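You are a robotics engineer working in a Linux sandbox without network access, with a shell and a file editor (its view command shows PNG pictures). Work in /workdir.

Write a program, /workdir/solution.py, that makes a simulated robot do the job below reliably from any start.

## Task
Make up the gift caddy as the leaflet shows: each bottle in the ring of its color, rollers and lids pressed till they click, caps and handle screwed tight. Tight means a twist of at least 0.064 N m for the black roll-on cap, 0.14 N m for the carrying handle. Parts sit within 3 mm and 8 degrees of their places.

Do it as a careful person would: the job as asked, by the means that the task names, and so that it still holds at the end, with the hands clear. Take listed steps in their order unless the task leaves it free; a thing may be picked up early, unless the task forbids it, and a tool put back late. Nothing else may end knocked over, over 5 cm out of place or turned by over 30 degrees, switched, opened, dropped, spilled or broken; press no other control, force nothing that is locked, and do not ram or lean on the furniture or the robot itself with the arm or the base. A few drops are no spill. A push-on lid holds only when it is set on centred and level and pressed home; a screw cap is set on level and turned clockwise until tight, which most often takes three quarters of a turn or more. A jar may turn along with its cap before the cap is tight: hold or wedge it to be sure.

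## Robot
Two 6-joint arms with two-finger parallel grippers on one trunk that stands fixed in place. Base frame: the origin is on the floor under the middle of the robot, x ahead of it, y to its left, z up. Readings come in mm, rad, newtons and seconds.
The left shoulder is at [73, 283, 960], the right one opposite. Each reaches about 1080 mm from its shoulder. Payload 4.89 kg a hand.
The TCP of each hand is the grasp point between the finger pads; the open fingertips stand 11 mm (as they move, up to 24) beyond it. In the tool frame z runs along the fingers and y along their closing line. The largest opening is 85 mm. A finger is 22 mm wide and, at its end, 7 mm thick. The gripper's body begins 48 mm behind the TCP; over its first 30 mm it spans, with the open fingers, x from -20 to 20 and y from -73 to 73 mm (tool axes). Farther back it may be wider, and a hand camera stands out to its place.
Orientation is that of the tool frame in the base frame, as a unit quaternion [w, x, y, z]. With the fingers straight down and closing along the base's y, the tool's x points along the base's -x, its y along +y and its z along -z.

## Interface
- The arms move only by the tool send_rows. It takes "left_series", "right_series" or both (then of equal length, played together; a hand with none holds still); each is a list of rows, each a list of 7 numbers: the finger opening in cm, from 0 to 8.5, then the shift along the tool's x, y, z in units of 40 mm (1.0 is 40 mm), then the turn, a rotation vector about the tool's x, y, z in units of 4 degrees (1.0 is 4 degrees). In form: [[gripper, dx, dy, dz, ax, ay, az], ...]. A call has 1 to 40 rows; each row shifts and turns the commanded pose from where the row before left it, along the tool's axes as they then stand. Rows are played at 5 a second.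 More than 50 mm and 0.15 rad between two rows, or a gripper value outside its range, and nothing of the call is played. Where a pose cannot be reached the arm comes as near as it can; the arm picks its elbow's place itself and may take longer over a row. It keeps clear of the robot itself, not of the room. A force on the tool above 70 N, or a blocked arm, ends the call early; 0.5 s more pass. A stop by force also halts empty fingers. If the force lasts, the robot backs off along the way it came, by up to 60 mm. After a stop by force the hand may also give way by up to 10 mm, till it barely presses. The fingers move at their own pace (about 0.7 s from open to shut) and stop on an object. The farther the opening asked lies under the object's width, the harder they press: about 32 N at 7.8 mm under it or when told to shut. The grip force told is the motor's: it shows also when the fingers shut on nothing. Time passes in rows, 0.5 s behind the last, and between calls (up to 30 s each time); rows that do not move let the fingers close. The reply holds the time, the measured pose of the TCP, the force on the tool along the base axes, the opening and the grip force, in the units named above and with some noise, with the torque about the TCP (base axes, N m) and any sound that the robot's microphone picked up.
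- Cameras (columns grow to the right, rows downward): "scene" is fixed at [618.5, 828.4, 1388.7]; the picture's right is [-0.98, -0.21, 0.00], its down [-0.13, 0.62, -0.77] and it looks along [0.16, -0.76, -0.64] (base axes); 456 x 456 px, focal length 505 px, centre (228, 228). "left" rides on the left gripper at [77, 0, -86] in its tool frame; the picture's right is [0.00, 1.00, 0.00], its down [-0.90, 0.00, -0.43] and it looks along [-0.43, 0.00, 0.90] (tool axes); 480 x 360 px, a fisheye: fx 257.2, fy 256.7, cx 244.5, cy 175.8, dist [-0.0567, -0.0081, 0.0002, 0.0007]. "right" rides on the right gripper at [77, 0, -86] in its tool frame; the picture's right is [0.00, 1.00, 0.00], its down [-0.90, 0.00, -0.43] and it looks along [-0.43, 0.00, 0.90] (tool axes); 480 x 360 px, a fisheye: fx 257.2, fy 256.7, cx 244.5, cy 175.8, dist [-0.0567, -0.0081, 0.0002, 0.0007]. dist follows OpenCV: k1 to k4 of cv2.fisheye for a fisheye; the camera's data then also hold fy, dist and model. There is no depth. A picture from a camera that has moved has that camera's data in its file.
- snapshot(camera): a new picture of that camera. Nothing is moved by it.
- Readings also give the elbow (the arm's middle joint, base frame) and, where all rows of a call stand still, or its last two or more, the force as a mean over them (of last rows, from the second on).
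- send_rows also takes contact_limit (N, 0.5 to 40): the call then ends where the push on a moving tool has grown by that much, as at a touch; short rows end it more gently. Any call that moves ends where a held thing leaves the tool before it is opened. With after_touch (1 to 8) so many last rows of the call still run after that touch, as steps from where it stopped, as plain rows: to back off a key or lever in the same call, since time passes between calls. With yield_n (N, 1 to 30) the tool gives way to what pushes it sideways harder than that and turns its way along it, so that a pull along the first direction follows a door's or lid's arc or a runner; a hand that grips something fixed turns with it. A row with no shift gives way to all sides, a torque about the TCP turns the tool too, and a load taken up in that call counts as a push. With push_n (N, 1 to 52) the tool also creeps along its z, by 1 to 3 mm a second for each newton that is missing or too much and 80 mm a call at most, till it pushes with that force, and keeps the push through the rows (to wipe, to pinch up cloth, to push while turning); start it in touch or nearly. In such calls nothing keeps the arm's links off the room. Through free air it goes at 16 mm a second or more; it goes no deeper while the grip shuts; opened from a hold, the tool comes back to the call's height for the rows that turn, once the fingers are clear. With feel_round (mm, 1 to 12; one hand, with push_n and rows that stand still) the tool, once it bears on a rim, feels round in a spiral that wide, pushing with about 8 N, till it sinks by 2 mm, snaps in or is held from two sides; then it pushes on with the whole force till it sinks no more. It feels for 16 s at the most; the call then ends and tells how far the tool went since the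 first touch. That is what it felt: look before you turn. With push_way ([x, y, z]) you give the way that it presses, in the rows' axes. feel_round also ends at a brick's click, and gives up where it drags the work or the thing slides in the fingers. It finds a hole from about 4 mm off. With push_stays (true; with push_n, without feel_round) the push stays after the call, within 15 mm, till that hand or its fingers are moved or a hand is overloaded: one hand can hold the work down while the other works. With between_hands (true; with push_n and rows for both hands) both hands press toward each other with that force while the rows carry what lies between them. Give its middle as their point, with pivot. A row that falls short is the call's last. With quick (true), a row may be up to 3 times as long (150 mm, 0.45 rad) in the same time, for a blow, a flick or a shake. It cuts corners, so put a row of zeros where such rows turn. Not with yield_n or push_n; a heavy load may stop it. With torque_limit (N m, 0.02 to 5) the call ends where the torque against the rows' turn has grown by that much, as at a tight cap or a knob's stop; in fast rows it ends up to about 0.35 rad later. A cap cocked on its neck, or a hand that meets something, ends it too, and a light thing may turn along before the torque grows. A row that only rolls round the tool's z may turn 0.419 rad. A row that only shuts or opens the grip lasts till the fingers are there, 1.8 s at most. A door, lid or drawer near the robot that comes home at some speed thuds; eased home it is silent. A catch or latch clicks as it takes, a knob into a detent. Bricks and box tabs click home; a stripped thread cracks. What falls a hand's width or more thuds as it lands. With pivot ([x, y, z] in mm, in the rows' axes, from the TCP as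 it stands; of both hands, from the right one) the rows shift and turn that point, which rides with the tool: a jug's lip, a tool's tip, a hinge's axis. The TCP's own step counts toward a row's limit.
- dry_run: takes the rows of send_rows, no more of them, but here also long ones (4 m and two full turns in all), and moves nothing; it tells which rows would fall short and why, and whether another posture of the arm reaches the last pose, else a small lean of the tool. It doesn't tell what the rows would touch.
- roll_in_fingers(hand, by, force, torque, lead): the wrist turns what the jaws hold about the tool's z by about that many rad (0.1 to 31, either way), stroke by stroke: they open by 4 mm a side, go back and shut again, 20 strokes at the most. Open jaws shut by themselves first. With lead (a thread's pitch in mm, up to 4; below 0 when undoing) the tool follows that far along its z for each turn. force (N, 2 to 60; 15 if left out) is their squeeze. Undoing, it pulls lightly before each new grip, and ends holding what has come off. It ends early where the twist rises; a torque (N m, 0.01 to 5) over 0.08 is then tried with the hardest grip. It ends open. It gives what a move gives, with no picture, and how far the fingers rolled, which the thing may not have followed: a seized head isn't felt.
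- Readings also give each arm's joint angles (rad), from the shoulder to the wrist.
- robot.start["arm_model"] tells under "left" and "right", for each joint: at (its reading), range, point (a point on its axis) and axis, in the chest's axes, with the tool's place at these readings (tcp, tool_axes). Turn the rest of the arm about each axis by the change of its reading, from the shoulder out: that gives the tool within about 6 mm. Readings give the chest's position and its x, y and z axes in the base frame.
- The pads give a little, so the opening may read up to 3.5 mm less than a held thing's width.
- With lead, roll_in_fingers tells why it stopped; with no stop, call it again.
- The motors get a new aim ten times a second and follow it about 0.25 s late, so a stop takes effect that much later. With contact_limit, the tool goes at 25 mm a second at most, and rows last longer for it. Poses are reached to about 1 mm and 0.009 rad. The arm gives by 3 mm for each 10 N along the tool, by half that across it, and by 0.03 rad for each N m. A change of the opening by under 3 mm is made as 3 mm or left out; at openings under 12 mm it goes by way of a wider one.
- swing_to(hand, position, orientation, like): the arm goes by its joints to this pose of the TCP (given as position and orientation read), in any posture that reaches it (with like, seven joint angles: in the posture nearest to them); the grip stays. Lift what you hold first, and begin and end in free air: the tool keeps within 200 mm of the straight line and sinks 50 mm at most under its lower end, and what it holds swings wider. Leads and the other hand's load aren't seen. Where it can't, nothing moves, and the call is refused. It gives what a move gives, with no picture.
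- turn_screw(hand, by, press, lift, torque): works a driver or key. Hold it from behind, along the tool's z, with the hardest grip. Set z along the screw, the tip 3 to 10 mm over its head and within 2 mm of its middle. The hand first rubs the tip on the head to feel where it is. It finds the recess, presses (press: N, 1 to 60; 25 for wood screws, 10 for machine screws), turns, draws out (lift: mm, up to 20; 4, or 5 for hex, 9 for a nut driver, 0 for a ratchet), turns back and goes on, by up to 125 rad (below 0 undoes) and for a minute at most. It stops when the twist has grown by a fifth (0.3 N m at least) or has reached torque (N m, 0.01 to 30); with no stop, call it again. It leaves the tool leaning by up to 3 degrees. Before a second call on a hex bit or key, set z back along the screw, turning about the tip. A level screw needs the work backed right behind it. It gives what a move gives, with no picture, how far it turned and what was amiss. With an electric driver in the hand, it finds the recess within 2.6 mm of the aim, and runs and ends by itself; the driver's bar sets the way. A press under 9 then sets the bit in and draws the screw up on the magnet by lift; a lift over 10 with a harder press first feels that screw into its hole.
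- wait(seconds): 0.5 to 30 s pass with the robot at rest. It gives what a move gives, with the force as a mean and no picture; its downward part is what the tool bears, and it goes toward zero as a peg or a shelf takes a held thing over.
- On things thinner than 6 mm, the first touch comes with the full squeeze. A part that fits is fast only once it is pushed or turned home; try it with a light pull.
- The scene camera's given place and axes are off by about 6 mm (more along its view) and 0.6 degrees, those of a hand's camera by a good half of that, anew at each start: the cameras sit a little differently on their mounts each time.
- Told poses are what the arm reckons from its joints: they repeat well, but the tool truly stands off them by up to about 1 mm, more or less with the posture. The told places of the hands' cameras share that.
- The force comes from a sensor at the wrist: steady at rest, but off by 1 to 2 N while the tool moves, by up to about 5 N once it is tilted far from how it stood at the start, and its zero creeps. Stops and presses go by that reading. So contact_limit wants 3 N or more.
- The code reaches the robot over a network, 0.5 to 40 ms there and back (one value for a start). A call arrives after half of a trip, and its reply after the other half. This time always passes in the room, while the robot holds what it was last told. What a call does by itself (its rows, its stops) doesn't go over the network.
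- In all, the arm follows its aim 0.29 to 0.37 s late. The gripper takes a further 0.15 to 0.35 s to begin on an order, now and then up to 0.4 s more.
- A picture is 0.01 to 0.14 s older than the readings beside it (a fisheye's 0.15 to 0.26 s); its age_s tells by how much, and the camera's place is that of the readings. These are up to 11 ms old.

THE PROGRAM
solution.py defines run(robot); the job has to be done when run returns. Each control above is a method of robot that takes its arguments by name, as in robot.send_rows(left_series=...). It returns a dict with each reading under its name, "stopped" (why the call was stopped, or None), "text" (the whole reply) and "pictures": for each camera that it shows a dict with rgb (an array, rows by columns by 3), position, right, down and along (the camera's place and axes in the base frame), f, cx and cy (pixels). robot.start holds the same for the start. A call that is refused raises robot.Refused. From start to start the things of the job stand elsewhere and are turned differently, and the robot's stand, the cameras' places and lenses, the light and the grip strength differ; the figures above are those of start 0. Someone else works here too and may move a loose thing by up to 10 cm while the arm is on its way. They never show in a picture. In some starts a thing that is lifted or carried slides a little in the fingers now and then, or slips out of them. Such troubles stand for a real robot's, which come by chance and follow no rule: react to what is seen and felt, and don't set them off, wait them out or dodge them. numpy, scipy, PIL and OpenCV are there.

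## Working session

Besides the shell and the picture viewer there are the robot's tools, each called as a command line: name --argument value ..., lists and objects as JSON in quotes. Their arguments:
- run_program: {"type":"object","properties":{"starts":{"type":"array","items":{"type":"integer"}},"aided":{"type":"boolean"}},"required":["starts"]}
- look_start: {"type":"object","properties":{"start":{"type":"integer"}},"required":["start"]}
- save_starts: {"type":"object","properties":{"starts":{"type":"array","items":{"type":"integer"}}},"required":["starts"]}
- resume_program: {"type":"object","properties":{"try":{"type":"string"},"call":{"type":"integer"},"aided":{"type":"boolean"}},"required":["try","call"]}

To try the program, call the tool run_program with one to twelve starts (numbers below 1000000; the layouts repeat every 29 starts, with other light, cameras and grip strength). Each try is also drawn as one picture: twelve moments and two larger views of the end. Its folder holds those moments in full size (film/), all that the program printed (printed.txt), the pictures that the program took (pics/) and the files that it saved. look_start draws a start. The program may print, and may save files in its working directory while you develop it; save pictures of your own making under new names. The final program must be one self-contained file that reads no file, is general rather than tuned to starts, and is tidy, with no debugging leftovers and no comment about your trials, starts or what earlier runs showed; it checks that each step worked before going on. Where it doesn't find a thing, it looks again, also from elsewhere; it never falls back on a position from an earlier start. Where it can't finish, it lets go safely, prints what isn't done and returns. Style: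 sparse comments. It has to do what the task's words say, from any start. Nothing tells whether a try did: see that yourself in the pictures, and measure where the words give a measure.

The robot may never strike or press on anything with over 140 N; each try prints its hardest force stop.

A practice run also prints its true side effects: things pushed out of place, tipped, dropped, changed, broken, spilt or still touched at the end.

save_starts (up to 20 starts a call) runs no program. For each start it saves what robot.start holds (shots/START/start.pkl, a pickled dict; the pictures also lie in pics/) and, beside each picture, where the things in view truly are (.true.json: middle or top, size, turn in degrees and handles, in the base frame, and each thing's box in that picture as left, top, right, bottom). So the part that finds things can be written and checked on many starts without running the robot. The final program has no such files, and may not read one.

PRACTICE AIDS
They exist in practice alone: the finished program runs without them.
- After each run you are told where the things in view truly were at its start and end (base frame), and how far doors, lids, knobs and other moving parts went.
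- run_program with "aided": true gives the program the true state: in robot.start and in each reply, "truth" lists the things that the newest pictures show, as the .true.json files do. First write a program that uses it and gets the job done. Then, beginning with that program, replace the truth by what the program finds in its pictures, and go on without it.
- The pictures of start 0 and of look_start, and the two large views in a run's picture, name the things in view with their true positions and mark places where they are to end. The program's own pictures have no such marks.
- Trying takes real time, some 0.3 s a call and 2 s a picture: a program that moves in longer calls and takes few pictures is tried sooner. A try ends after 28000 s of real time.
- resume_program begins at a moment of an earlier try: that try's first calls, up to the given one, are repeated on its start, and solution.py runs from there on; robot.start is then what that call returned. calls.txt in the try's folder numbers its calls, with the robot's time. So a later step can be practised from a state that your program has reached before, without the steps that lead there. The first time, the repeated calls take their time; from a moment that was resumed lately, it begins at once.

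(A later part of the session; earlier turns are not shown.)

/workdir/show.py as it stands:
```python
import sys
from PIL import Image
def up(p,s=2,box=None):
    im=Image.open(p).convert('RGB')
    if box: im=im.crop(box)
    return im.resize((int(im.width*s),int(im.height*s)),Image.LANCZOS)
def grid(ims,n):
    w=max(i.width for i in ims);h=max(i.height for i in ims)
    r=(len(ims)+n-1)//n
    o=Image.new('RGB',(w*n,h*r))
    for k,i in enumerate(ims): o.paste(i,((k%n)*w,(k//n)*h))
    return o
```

```bash
cd /workdir; python3 - <<'E'
import json,pickle,numpy as np
for s in range(32):
    d={}
    for c in ['scene','left','right']:
        for t in json.load(open(f'shots/{s}/pics/000_{c}.true.json'))['things']:
            d[(t['name'],tuple(t['centre']))]=t
    st=pickle.load(open(f'shots/{s}/start.pkl','rb'))
    out=[]
    for k in sorted(d):
        t=d[k];n={'ball':'R','blac':'C','cadd':'CAD','citr':'bc','hone':'P','lave':'bl','rose':'br','smal':'D','tea ':'bt'}.get(t['name'][:4],t['name'])
        if n=='CAD': out.insert(0,f"CAD{t['centre']} y{t['yaw']:.0f}")
        elif n in 'RC':
            if (n=='R')!=(t['tilt']==90) or t['tilt'] not in(0,90): out.append(f"{n}t{t['tilt']}")
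        elif t['tilt']!=0: out.append(f"{n}({t['centre'][0]:.0f},{t['centre'][1]:.0f},{t['centre'][2]:.0f})t{t['tilt']}y{t['yaw']:.0f}")
    print(s,st['chest position'],st['chest axes'][0],' '.join(out))
E
```

```text
0 [0.1, -0.0, 960.0] [1.0, 0.0, 0.0] CAD[844.0, 55.0, 752.0] y48
1 [0.0, 0.1, 960.1] [1.0, 0.0, 0.0] CAD[804.0, -29.0, 752.0] y22 Ct90 bc(981,156,753)t90y-79 br(974,273,753)t90y90
2 [-0.0, -0.1, 959.9] [1.0, 0.0, 0.0] CAD[793.0, -21.0, 752.0] y-21 P(997,-212,763)t17y-113
3 [-0.0, -0.1, 959.9] [1.0, 0.0, 0.0] CAD[775.0, 54.0, 752.0] y39 Rt0 br(979,300,753)t90y87
4 [0.0, -0.0, 960.0] [1.0, 0.0, 0.0] CAD[807.0, -26.0, 752.0] y-11 bc(976,293,753)t90y-85 P(812,-411,763)t17y-86 bl(980,204,765)t68y-26
5 [-0.0, 0.0, 960.2] [1.0, 0.0, 0.0] CAD[782.0, -65.0, 752.0] y147 Rt0 Ct89 P(948,-314,762)t16y114
6 [-0.0, 0.0, 960.1] [1.0, 0.0, 0.0] CAD[842.0, 44.0, 752.0] y169 Rt0 bc(1024,196,766)t66y124 bl(1028,286,753)t90y-92
7 [-0.1, 0.0, 960.0] [1.0, 0.0, 0.0] CAD[789.0, 49.0, 752.0] y42 Rt0 bc(981,346,753)t90y-90 br(963,289,764)t71y-66
8 [0.1, -0.3, 960.0] [1.0, 0.0, 0.0] CAD[799.0, -9.0, 752.0] y-35 bc(1033,291,753)t90y104
9 [0.1, 0.0, 960.0] [1.0, 0.0, 0.0] CAD[746.0, -7.0, 752.0] y164
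10 [0.1, 0.2, 959.9] [1.0, 0.0, 0.0] CAD[821.0, 49.0, 752.0] y20
11 [0.0, 0.0, 960.0] [1.0, 0.0, 0.0] CAD[822.0, 35.0, 752.0] y-87 bc(968,353,753)t90y91 P(952,-137,761)t12y27 br(983,250,753)t90y-101
12 [0.1, 0.1, 960.0] [1.0, 0.0, 0.0] CAD[768.0, -9.0, 752.0] y87 Ct90 P(787,-400,765)t25y157
13 [0.1, -0.1, 959.9] [1.0, 0.0, 0.0] CAD[791.0, 48.0, 752.0] y73
14 [-0.0, 0.1, 960.1] [1.0, 0.0, 0.0] CAD[741.0, -30.0, 752.0] y7 br(981,147,753)t90y-90
15 [0.0, -0.1, 960.0] [1.0, 0.0, 0.0] CAD[839.0, -55.0, 752.0] y-93 Rt133 bc(981,186,753)t90y-89 bl(980,260,753)t90y87 bt(752,401,753)t90y0
16 [-0.1, -0.2, 960.0] [1.0, 0.0, 0.0] CAD[731.0, -63.0, 752.0] y-86 Rt0 bc(975,255,753)t90y-93 bt(908,385,753)t90y-177
17 [0.0, -0.0, 959.9] [1.0, 0.0, 0.0] CAD[786.0, -2.0, 752.0] y119 Rt0
18 [0.1, -0.1, 959.9] [1.0, 0.0, 0.0] CAD[806.0, 39.0, 752.0] y-88 Rt133 br(977,285,763)t72y-89 bt(819,483,753)t90y2
19 [0.2, 0.1, 959.9] [1.0, 0.0, 0.0] CAD[734.0, 76.0, 752.0] y169
20 [0.1, -0.1, 959.9] [1.0, 0.0, 0.0] CAD[810.0, 20.0, 752.0] y-3 P(952,-238,762)t13y88 br(978,268,753)t90y-85
21 [0.0, -0.1, 960.2] [1.0, 0.0, 0.0] CAD[804.0, -50.0, 752.0] y-100 Rt0
22 [0.0, -0.0, 959.9] [1.0, 0.0, 0.0] CAD[802.0, -50.0, 752.0] y-38 Ct89 P(830,-459,763)t17y17 bl(966,151,765)t68y-87
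23 [-0.0, 0.0, 959.9] [1.0, 0.0, 0.0] CAD[828.0, 47.0, 752.0] y-98 bc(982,337,753)t90y-88 bl(974,381,753)t90y-90 br(972,254,771)t55y115
24 [-0.0, 0.1, 960.0] [1.0, 0.0, 0.0] CAD[812.0, -77.0, 752.0] y20 bl(981,238,753)t90y-100 br(978,160,753)t90y94
25 [-0.0, -0.1, 960.0] [1.0, 0.0, 0.0] CAD[811.0, -59.0, 752.0] y-3 P(948,-258,762)t16y-54 br(979,226,753)t90y-91
26 [0.0, 0.2, 960.1] [1.0, 0.0, 0.0] CAD[820.0, -4.0, 752.0] y74 Rt0
27 [0.1, -0.1, 960.0] [1.0, 0.0, 0.0] CAD[789.0, 27.0, 752.0] y-179 P(678,-304,764)t25y99 bl(975,234,753)t90y-89
28 [-0.1, -0.0, 960.1] [1.0, 0.0, 0.0] CAD[735.0, 56.0, 752.0] y3 Ct89 br(976,289,753)t90y-91
29 [-0.1, 0.2, 960.0] [1.0, 0.0, 0.0] CAD[844.0, 55.0, 752.0] y48
30 [0.1, 0.0, 960.1] [1.0, 0.0, 0.0] CAD[804.0, -29.0, 752.0] y22 Ct90 bc(981,156,753)t90y-79 br(974,273,753)t90y90
31 [0.2, 0.0, 960.0] [1.0, 0.0, 0.0] CAD[793.0, -21.0, 752.0] y-21 P(997,-212,763)t17y-113
```

```bash
cd /workdir; cat > xl.py <<'E'
import numpy as np, time, pickle
from scipy.spatial.transform import Rotation as Ro
def qR(q): return Ro.from_quat([q[1],q[2],q[3],q[0]]).as_matrix()
def Rq(R):
    q=Ro.from_matrix(R).as_quat(); return [float(q[3]),float(q[0]),float(q[1]),float(q[2])]
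def rv(v): return Ro.from_rotvec(v).as_matrix()
DOWN=np.diag([-1.,1,-1])
def down(yaw=0,pitch=0):
    # pitch>0: fingers point outward (+x before yaw)
    return rv([0,0,np.radians(yaw)])@rv([0,-np.radians(pitch),0])@DOWN
class X:
    def __init__(s,robot):
        s.r=robot; s.last=robot.start; s.g={'left':8.5,'right':8.5}
    def pose(s,h): return np.array(s.last[h+'_position']),qR(s.last[h+'_orientation'])
    def rows(s,h,p,R,step=45,ang=0.14,g=None,frm=None):
        p0,R0=frm or s.pose(h); p=np.array(p,float)
        w=Ro.from_matrix(R0.T@R).as_rotvec()
        n=max(1,int(np.ceil(max(np.linalg.norm(p-p0)/step,np.linalg.norm(w)/ang))))
        out=[];Rc=R0
        if g is not None: s.g[h]=g
        for i in range(n):
            out.append([s.g[h]]+list(Rc.T@(p-p0)/n/40)+list(np.degrees(w/n)/4)); Rc=Rc@rv(w/n)
        return [[float(v) for v in r] for r in out]
    def go(s,h,p,R,step=45,ang=0.14,g=None,hold=1,**k):
        rows=s.rows(h,p,R,step,ang,g)+[[s.g[h],0,0,0,0,0,0]]*hold
        for i in range(0,len(rows),40):
            t=time.time(); s.last=s.r.send_rows(**{h+'_series':rows[i:i+40]},**k)
            if s.last['stopped']: break
        print('go',h,np.round(p,1),'->',s.last[h+'_position'],'stop',s.last['stopped'],'pics',list(s.last['pictures']),'dt %.1f'%(time.time()-t),'F',s.last[h+'_force'],'w',s.last[h+'_gripper_width'])
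        return s.last
E
cat > solution.py <<'E'
import sys; sys.path.insert(0,'/workdir')
from xl import *
def run(robot):
    x=X(robot)
    print([a for a in dir(robot) if not a.startswith('_')])
    r=x.go('left',[800,300,1000],down(0,-25)); print(r['text']); print(r.keys())
    t=time.time(); r=robot.snapshot(camera='left'); print(time.time()-t, r['text'], r.keys())
    x.go('right',[800,-300,1000],down(0,-25))
    x.go('left',[900,100,1000],down(0,30))
    x.go('left',[940,60,960],down(0,30))
    x.go('left',[800,300,1000],down(0,-25))
    x.go('right',[940,-60,960],down(0,30))
    x.go('right',[800,-300,1000],down(0,-25))
    r=robot.dry_run(left_series=[[8.5,-8,0,0,0,0,0]]); print(r['text'],r.keys())
    r=robot.wait(seconds=0.5); print(r['text'],r.keys())
E
```

```text
(no output)
```

run_program --starts '[1]'

```text
start 1: the program ran to its end; ended at 15 s after 10 calls; force stops 0; side effects: none; picture: runs/004_start1/film.png
truly, at the start (base frame, mm): caddy block middle [804.0, -29.0, 752.0], turned 22.0 degrees; lavender roll-on bottle middle [942.0, 200.0, 777.0], turned -156.0 degrees; tea tree roll-on bottle middle [812.0, 277.0, 787.0], turned -39.0 degrees; rose roll-on bottle middle [974.0, 273.0, 753.0], turned 90.0 degrees; citrus roll-on bottle middle [981.0, 156.0, 753.0], turned -79.0 degrees; honey balm pot middle [813.0, -250.0, 767.0], turned -90.0 degrees; honey balm pot middle [661.0, -243.0, 757.0], turned 75.0 degrees; honey balm pot middle [813.0, -400.0, 767.0], turned -90.0 degrees; small honey dipper middle [893.0, -275.0, 794.0], turned -90.0 degrees; ball roller middle [911.0, 372.0, 748.0], turned -161.0 degrees; black roll-on cap middle [792.0, 371.0, 753.0], turned 8.0 degrees; ball roller middle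 [808.0, 235.0, 758.0], turned -165.0 degrees; black roll-on cap middle [721.0, 384.0, 755.0], turned 59.0 degrees; ball roller middle [772.0, 221.0, 758.0], turned -32.0 degrees; black roll-on cap middle [729.0, 277.0, 765.0], turned 168.0 degrees; ball roller middle [755.0, 130.0, 758.0], turned -73.0 degrees
truly, at the end (base frame, mm): caddy block middle [804.0, -29.0, 752.0], turned 22.0 degrees; lavender roll-on bottle middle [942.0, 200.0, 777.0], turned -156.0 degrees; tea tree roll-on bottle middle [812.0, 277.0, 787.0], turned -39.0 degrees; rose roll-on bottle middle [974.0, 273.0, 753.0], turned 90.0 degrees; citrus roll-on bottle middle [981.0, 156.0, 753.0], turned -79.0 degrees; honey balm pot middle [813.0, -250.0, 767.0], turned -90.0 degrees; honey balm pot middle [661.0, -243.0, 757.0], turned 75.0 degrees; honey balm pot middle [813.0, -400.0, 767.0], turned -90.0 degrees; small honey dipper middle [893.0, -275.0, 794.0], turned -90.0 degrees; ball roller middle [911.0, 372.0, 748.0], turned -161.0 degrees; black roll-on cap middle [792.0, 371.0, 753.0], turned 8.0 degrees; ball roller middle [808.0, 235.0, 758.0], turned -165.0 degrees; black roll-on cap middle [721.0, 384.0, 755.0], turned 59.0 degrees; ball roller middle [772.0, 221.0, 758.0], turned -32.0 degrees; black roll-on cap middle [729.0, 277.0, 765.0], turned 168.0 degrees; ball roller middle [755.0, 130.0, 758.0], turned -73.0 degrees
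', 'left_orientation', 'left_force', 'left_torque', 'left_gripper_width', 'left_grasp_force', 'left_joint angles', 'left_elbow', 'right_position', 'right_orientation', 'right_force', 'right_torque', 'right_gripper_width', 'right_grasp_force', 'right_joint angles', 'right_elbow', "left joints allow a turn about the tool's z of", 'chest position', 'chest axes', 'pictures'])
0.7607402801513672 taken dict_keys(['stopped', 'text', 'taken', 'pictures'])
go right [ 800 -300 1000] -> [800.1, -300.1, 999.7] stop None pics [] dt 1.0 F [-0.1, 0.2, -0.1] w 85.3
go left [ 900  100 1000] -> [899.5, 99.9, 1000.0] stop None pics [] dt 1.4 F [0.6, -0.8, -2.2] w 85.3
go left [940  60 960] -> [940.4, 59.7, 959.6] stop None pics [] dt 1.0 F [1.4, -0.5, -1.4] w 85.3
go left [ 800  300 1000] -> [799.5, 299.4, 999.6] stop None pics [] dt 1.6 F [-1.4, -0.4, 1.1] w 85.3
go right [940 -60 960] -> [939.9, -60.6, 960.1] stop None pics [] dt 1.7 F [0.1, -0.2, -0.3] w 85.3
go right [ 800 -300 1000] -> [799.0, -299.9, 999.5] stop None pics [] dt 1.7 F [-0.1, 0.1, 0.0] w 85.3
left hand would fall short: row 1 (row 1: joint 3 at its end (1 is at the shoulder); short by 305.0 mm and 0.0 rad; no clear posture reaches the last pose from here) dict_keys(['stopped', 'text', 'left hand would fall short', 'pictures'])
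t: 15.3
left_position: [799.3, 299.6, 999.7]
left_orientation: [-0.218, -0.002, 0.976, -0.001]
left_force: [-1.7, -0.7, 0.2]
left_mean force: [-1.6, -0.7, 0.23]
left_torque: [0.09, -0.17, -0.02]
left_gripper_width: 85.3
left_grasp_force: 0.1
left_joint angles: [-0.017, 1.045, 0.0, 0.298, 0.904, 1.574, -0.012]
left_elbow: [428.0, 419.0, 1173.1]
right_position: [799.1, -299.8, 999.4]
right_orientation: [-0.215, 0.002, 0.977, 0.0]
right_force: [-0.2, 0.0, -0.5]
right_mean force: [-0.03, 0.2, -0.36]
right_torque: [0.02, 0.02, -0.01]
right_gripper_width: 85.3
right_grasp_force: 0.2
right_joint angles: [-0.017, 1.03, 0.0, 0.33, 0.927, 1.576, -0.012]
right_elbow: [423.8, -418.9, 1179.0]
chest position: [0.0, 0.1, 960.1]
chest axes: [[1.0, 0.0, 0.0], [0.0, 1.0, 0.0], [0.0, 0.0, 1.0]] dict_keys(['stopped', 'text', 't', 'left_position', 'left_orientation', 'left_force', 'left_mean force', 'left_torque', 'left_gripper_width', 'left_grasp_force', 'left_joint angles', 'left_elbow', 'right_position', 'right_orientation', 'right_force', 'right_mean force', 'right_torque', 'right_gripper_width', 'right_grasp_force', 'right_joint angles', 'right_elbow', 'chest position', 'chest axes', 'pictures'])
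```

```bash
cd /workdir; ls -R runs/004_start1; cat runs/004_start1/calls.txt; head -30 runs/004_start1/printed.txt
```

```text
runs/004_start1:
calls.txt
film
film.png
pics
printed.txt
solution.py

runs/004_start1/film:
00_0s.png
01_0s.png
02_6s.png
03_6s.png
04_6s.png
05_6s.png
06_12s.png
07_12s.png
08_12s.png
09_12s.png
10_15s.png
11_15s.png

runs/004_start1/pics:
000_left.json
000_left.png
000_right.json
000_right.png
000_scene.json
000_scene.png
002_left.json
002_left.png
1 2.1 s send_rows
2 2.2 s snapshot
3 3.9 s send_rows
4 6.1 s send_rows
5 7.5 s send_rows
6 9.8 s send_rows
7 12.1 s send_rows
8 14.3 s send_rows
9 14.3 s dry_run
10 15.3 s wait
['Refused', 'start']
go left [ 800  300 1000] -> [800.0, 299.9, 999.8] stop None pics [] dt 1.4 F [-1.8, -0.6, 0.8] w 85.3
t: 2.1
left_position: [800.0, 299.9, 999.8]
left_orientation: [-0.216, 0.001, 0.976, -0.001]
left_force: [-1.8, -0.6, 0.8]
left_torque: [0.07, -0.22, -0.03]
left_gripper_width: 85.3
left_grasp_force: 0.0
left_joint angles: [-0.017, 1.044, 0.0, 0.3, 0.909, 1.576, -0.017]
left_elbow: [428.3, 419.0, 1174.0]
right_position: [672.5, -330.7, 1037.0]
right_orientation: [0.0, 0.0, 1.0, 0.0]
right_force: [-0.8, 0.2, 0.0]
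right_torque: [-0.02, -0.11, 0.0]
right_gripper_width: 85.3
right_grasp_force: 0.0
right_joint angles: [-0.073, 0.291, 0.0, 1.504, 1.798, 1.571, -0.073]
right_elbow: [183.0, -422.0, 1367.0]
left joints allow a turn about the tool's z of: [2.967, -2.967]
chest position: [0.0, 0.1, 960.1]
chest axes: [[1.0, -0.0001, 0.0001], [0.0001, 1.0, 0.0], [-0.0001, 0.0, 1.0]]
dict_keys(['stopped', 'text', 't', 'left_position', 'left_orientation', 'left_force', 'left_torque', 'left_gripper_width', 'left_grasp_force', 'left_joint angles', 'left_elbow', 'right_position', 'right_orientation', 'right_force', 'right_torque', 'right_gripper_width', 'right_grasp_force', 'right_joint angles', 'right_elbow', "left joints allow a turn about the tool's z of", 'chest position', 'chest axes', 'pictures'])
0.7607402801513672 taken dict_keys(['stopped', 'text', 'taken', 'pictures'])
go right [ 800 -300 1000] -> [800.1, -300.1, 999.7] stop None pics [] dt 1.0 F [-0.1, 0.2, -0.1] w 85.3
go left [ 900  100 1000] -> [899.5, 99.9, 1000.0] stop None pics [] dt 1.4 F [0.6, -0.8, -2.2] w 85.3
go left [940  60 960] -> [940.4, 59.7, 959.6] stop None pics [] dt 1.0 F [1.4, -0.5, -1.4] w 85.3
go left [ 800  300 1000] -> [799.5, 299.4, 999.6] stop None pics [] dt 1.6 F [-1.4, -0.4, 1.1] w 85.3
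go right [940 -60 960] -> [939.9, -60.6, 960.1] stop None pics [] dt 1.7 F [0.1, -0.2, -0.3] w 85.3
go right [ 800 -300 1000] -> [799.0, -299.9, 999.5] stop None pics [] dt 1.7 F [-0.1, 0.1, 0.0] w 85.3
```

View /workdir/runs/004_start1/film.png

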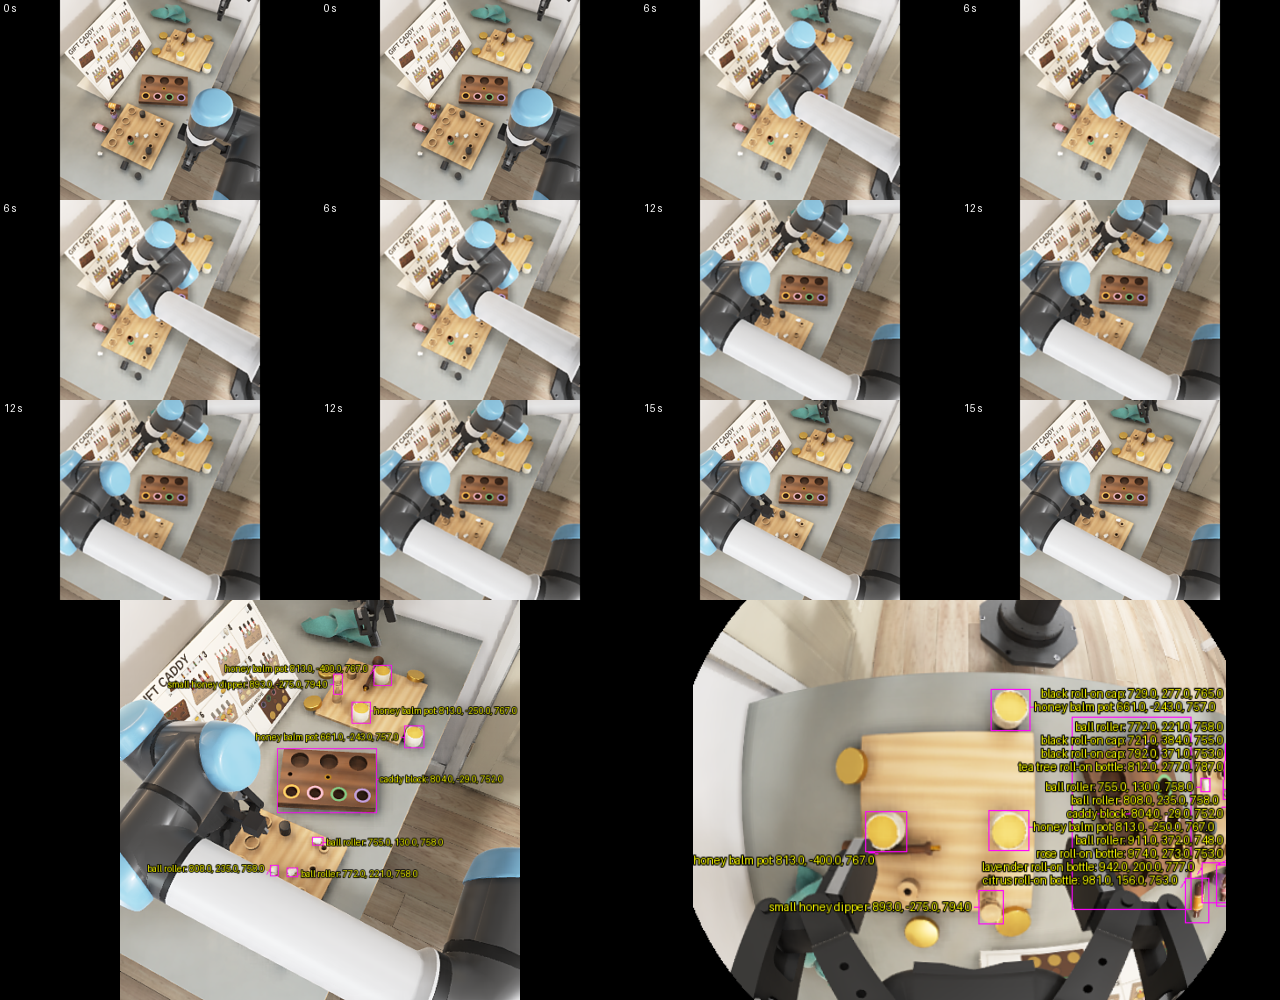

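```bash
cd /workdir; cat >> xl.py <<'E'

LO=np.array([-2.96706,-1.65806,0.03491,-1.15192,-2.96706,-3.05433]);HI=np.array([2.96706,1.95477,2.86234,4.76475,2.96706,3.05433])
def ik(h,p,R,flip=1):
    s=1 if h=='left' else -1
    z=R[:,2]; W=np.array(p,float)-242*z-np.array([60,420*s,960])
    r=np.hypot(W[0],W[1]); u=np.sqrt(max(r*r-134**2,1)); phi=np.arctan2(W[1],W[0])+s*np.arctan2(134,u)
    U=np.array([np.cos(phi),np.sin(phi),0]);V=np.array([-np.sin(phi),np.cos(phi),0])
    d=flip*np.cross(z,V); d/=np.linalg.norm(d)
    th=np.arctan2(-d[2],d@U)
    a=u-100*np.cos(th); b=W[2]+100*np.sin(th); L=np.hypot(a,b)
    c=(L*L-425**2-392**2)/(2*425*392)
    q4=np.arccos(np.clip(c,-1,1)); q2=np.arctan2(a,b)-np.arctan2(392*np.sin(q4),425+392*np.cos(q4))
    q5=(q2+q4-th+1.3)%(2*np.pi)-1.3
    n=np.cross(V,d)
    q6=np.arctan2(z@n,-s*(z@V))
    x=R[:,0]; q7=-s*np.arctan2(np.cross(-d,x)@z,-d@x)
    return np.array([-s*phi,q2,q4,q5,q6,q7]),816.9-L
E
python3 - <<'E'
import pickle
from xl import *
for s in range(3):
  d=pickle.load(open(f'shots/{s}/start.pkl','rb'))
  for h in('left','right'):
    print(np.round(ik(h,d[h+'_position'],qR(d[h+'_orientation']))[0],3),d[h+'_joint angles'])
print(ik('left',[800,300,1000],down(0,-25)))
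print(ik('left',[800,300,1000],rv([.3,0,0])@down(30,0)))
E
cat > solution.py <<'E'
import sys; sys.path.insert(0,'/workdir')
from xl import *
def run(robot):
    x=X(robot)
    def v(h,p,R,g=None):
        q,m=ik(h,p,R)
        if m<3: print('unreach',p,m); return
        r=x.go(h,p,R,g=g,hold=2); print('   ',np.round(q,3),r[h+'_joint angles']); robot.snapshot(camera=h)
    v('left',[900,100,1000],down(0,30))
    v('left',[1000,100,1000],down(0,35))
    v('left',[1000,-20,1000],down(0,35))
    v('left',[980,100,900],down(0,35))
    v('left',[980,-20,900],down(0,35))
    v('left',[830,-20,880],down(0,0))
    v('left',[830,100,900],rv([.3,0,0])@down(30,0))
    v('left',[930,380,870],down(0,0))
    v('left',[930,380,785],down(0,0))
    v('left',[930,380,870],down(0,0))
    v('left',[770,200,860],down(0,0))
    v('left',[770,200,800],down(0,0))
    v('left',[770,200,880],down(0,0))
    v('left',[960,260,880],down(0,15))
    v('left',[700,300,1000],down(0,0))
    v('right',[880,-330,900],down(0,0))
    v('right',[800,-330,900],down(0,0))
    v('right',[800,-330,840],down(0,35))
    v('right',[800,-330,900],down(0,0))
    v('right',[700,-100,950],down(0,0))
    v('left',[700,200,1000],down(0,0))
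    v('left',[700,60,950],down(-90,60))
    x.go('right',[700,-100,950],down(90,0)); robot.snapshot(camera='left')
    x.go('right',[700,-100,950],down(90,0),g=2.6,hold=6); robot.snapshot(camera='left'); robot.snapshot(camera='right')
E
```

```text
[-0.097  0.343  1.437  1.779  1.571 -0.097] [-0.096, 0.342, 0.0, 1.438, 1.78, 1.571, -0.096]
[0.253 0.099 1.63  1.727 1.57  0.253] [0.253, 0.098, 0.0, 1.63, 1.728, 1.571, 0.253]
[0.005 0.075 1.821 1.896 1.571 0.005] [0.005, 0.075, 0.0, 1.82, 1.895, 1.571, 0.005]
[-0.073  0.292  1.506  1.798  1.571 -0.073] [-0.073, 0.291, 0.0, 1.504, 1.798, 1.571, -0.073]
[-0.078  0.168  1.552  1.721  1.571 -0.078] [-0.079, 0.168, 0.0, 1.55, 1.719, 1.571, -0.077]
[0.04  0.373 1.499 1.87  1.571 0.042] [0.04, 0.372, 0.0, 1.499, 1.871, 1.571, 0.042]
(array([-0.01664217,  1.04502182,  0.29861363,  0.90735617,  1.57782935,
       -0.01508318]), np.float64(8.974678828924425))
(array([0.07703284, 0.67322546, 1.04788089, 1.69730536, 1.8698791 ,
       0.60421778]), np.float64(109.304227034375))
```

run_program --starts '[1]'

```text
start 1: the program ran to its end; ended at 48 s after 47 calls; force stops 0; side effects: none; picture: runs/005_start1/film.png
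truly, at the start (base frame, mm): caddy block middle [804.0, -29.0, 752.0], turned 22.0 degrees; lavender roll-on bottle middle [942.0, 200.0, 777.0], turned -156.0 degrees; tea tree roll-on bottle middle [812.0, 277.0, 787.0], turned -39.0 degrees; rose roll-on bottle middle [974.0, 273.0, 753.0], turned 90.0 degrees; citrus roll-on bottle middle [981.0, 156.0, 753.0], turned -79.0 degrees; honey balm pot middle [813.0, -250.0, 767.0], turned -90.0 degrees; honey balm pot middle [661.0, -243.0, 757.0], turned 75.0 degrees; honey balm pot middle [813.0, -400.0, 767.0], turned -90.0 degrees; small honey dipper middle [893.0, -275.0, 794.0], turned -90.0 degrees; ball roller middle [911.0, 372.0, 748.0], turned -161.0 degrees; black roll-on cap middle [792.0, 371.0, 753.0], turned 8.0 degrees; ball roller middle [808.0, 235.0, 758.0], turned -165.0 degrees; black roll-on cap middle [721.0, 384.0, 755.0], turned 59.0 degrees; ball roller middle [772.0, 221.0, 758.0], turned -32.0 degrees; black roll-on cap middle [729.0, 277.0, 765.0], turned 168.0 degrees; ball roller middle [755.0, 130.0, 758.0], turned -73.0 degrees
truly, at the end (base frame, mm): caddy block middle [804.0, -29.0, 752.0], turned 22.0 degrees; lavender roll-on bottle middle [942.0, 200.0, 777.0], turned -156.0 degrees; tea tree roll-on bottle middle [812.0, 277.0, 787.0], turned -39.0 degrees; rose roll-on bottle middle [974.0, 273.0, 753.0], turned 90.0 degrees; citrus roll-on bottle middle [981.0, 156.0, 753.0], turned -79.0 degrees; honey balm pot middle [813.0, -250.0, 767.0], turned -90.0 degrees; honey balm pot middle [661.0, -243.0, 757.0], turned 75.0 degrees; honey balm pot middle [813.0, -400.0, 767.0], turned -90.0 degrees; small honey dipper middle [893.0, -275.0, 794.0], turned -90.0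 degrees; ball roller middle [911.0, 372.0, 748.0], turned -161.0 degrees; black roll-on cap middle [792.0, 371.0, 753.0], turned 8.0 degrees; ball roller middle [808.0, 235.0, 758.0], turned -165.0 degrees; black roll-on cap middle [721.0, 384.0, 755.0], turned 59.0 degrees; black roll-on cap middle [729.0, 277.0, 765.0], turned 168.0 degrees; black roll-on cap middle [832.0, 138.0, 765.0], turned -154.0 degrees; gold balm lid middle [966.0, -364.0, 746.0], turned -1.0 degrees
] stop None pics [] dt 1.3 F [0.2, -0.4, -0.1] w 85.3
    [0.119 0.723 1.315 2.038 1.571 0.119] [0.12, 0.723, 0.0, 1.316, 2.04, 1.574, 0.115]
go left [770 200 800] -> [770.6, 199.4, 799.8] stop None pics [] dt 0.9 F [0.1, -0.7, -0.1] w 85.3
    [0.119 0.796 1.357 2.153 1.571 0.119] [0.119, 0.796, 0.0, 1.36, 2.159, 1.567, 0.122]
go left [770 200 880] -> [769.8, 200.0, 880.0] stop None pics [] dt 0.9 F [-0.1, 0.4, -0.3] w 85.3
    [0.119 0.702 1.296 1.998 1.571 0.119] [0.119, 0.702, 0.0, 1.295, 1.997, 1.569, 0.122]
go left [960 260 880] -> [960.7, 259.3, 880.8] stop None pics [] dt 1.4 F [0.7, -0.8, -1.1] w 85.3
    [0.031 1.029 0.777 2.068 1.579 0.03 ] [0.031, 1.03, 0.0, 0.771, 2.065, 1.58, 0.028]
go left [ 700  300 1000] -> [699.6, 299.7, 999.7] stop None pics [] dt 1.6 F [-0.3, -0.3, -0.8] w 85.3
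    [-0.022  0.389  1.469  1.858  1.571 -0.022] [-0.021, 0.389, 0.0, 1.47, 1.857, 1.571, -0.023]
go right [ 880 -330  900] -> [879.7, -329.8, 899.6] stop None pics [] dt 1.5 F [0.3, -0.1, -0.1] w 85.3
    [-0.054  0.893  0.894  1.788  1.571 -0.054] [-0.054, 0.892, 0.0, 0.895, 1.787, 1.571, -0.054]
go right [ 800 -330  900] -> [799.0, -330.6, 900.5] stop None pics [] dt 1.0 F [-0.1, 0.5, -0.5] w 85.3
    [-0.06   0.687  1.266  1.954  1.571 -0.06 ] [-0.061, 0.686, 0.0, 1.269, 1.955, 1.571, -0.059]
go right [ 800 -330  840] -> [801.2, -329.6, 840.3] stop None pics [] dt 1.5 F [0.0, -0.2, -0.9] w 85.3
    [-0.074  0.685  1.791  3.085  1.529 -0.06 ] [-0.073, 0.684, 0.0, 1.785, 3.075, 1.529, -0.059]
go right [ 800 -330  900] -> [799.9, -330.0, 899.4] stop None pics [] dt 1.4 F [-0.1, 0.2, -0.1] w 85.3
    [-0.06   0.687  1.266  1.954  1.571 -0.06 ] [-0.059, 0.686, 0.0, 1.274, 1.963, 1.573, -0.061]
go right [ 700 -100  950] -> [699.9, -100.5, 950.9] stop None pics [] dt 1.5 F [-0.2, 0.0, -0.2] w 85.3
    [0.275 0.575 1.319 1.894 1.571 0.275] [0.274, 0.571, 0.0, 1.323, 1.901, 1.571, 0.274]
go left [ 700  200 1000] -> [700.3, 199.7, 1000.3] stop None pics [] dt 1.2 F [0.0, -0.2, -0.2] w 85.3
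    [0.132 0.449 1.382 1.831 1.571 0.132] [0.131, 0.449, 0.0, 1.382, 1.833, 1.567, 0.129]
go left [700  60 950] -> [700.3, 60.3, 949.7] stop None pics [] dt 2.6 F [0.1, -0.9, -0.5] w 85.3
    [ 0.026  0.595  1.653  2.292  0.524 -1.52 ] [0.026, 0.593, 0.0, 1.66, 2.314, 0.527, -1.501]
go right [ 700 -100  950] -> [700.0, -100.6, 949.4] stop None pics [] dt 1.9 F [0.0, 0.4, 0.0] w 85.3
go right [ 700 -100  950] -> [699.7, -100.0, 950.4] stop None pics [] dt 1.4 F [0.2, 0.3, -0.3] w 25.9
```

```bash
cd /workdir; ls runs/005_start1/pics/*.png | tr '\n' ' '; python3 -c "
from show import *
import glob
f=sorted(glob.glob('runs/005_start1/pics/*.png'))[3:]
grid([up(p,2).rotate(180) for p in f[1:5]],2).save('v/a.png')
grid([up(p,2) for p in [f[5],f[8],f[11],f[13]]],2).save('v/b.png')
grid([up(p,2) for p in [f[15],f[17],f[-2],f[-1]]],2).save('v/c.png')
"
```

```text
runs/005_start1/pics/000_left.png runs/005_start1/pics/000_right.png runs/005_start1/pics/000_scene.png runs/005_start1/pics/002_left.png runs/005_start1/pics/004_left.png runs/005_start1/pics/007_left.png runs/005_start1/pics/009_left.png runs/005_start1/pics/011_left.png runs/005_start1/pics/014_left.png runs/005_start1/pics/016_left.png runs/005_start1/pics/018_left.png runs/005_start1/pics/021_left.png runs/005_start1/pics/023_left.png runs/005_start1/pics/025_left.png runs/005_start1/pics/028_left.png runs/005_start1/pics/030_left.png runs/005_start1/pics/032_left.png runs/005_start1/pics/035_right.png runs/005_start1/pics/037_right.png runs/005_start1/pics/039_right.png runs/005_start1/pics/042_right.png runs/005_start1/pics/044_right.png runs/005_start1/pics/046_left.png runs/005_start1/pics/049_left.png runs/005_start1/pics/051_left.png runs/005_start1/pics/054_left.png runs/005_start1/pics/055_right.png 
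```

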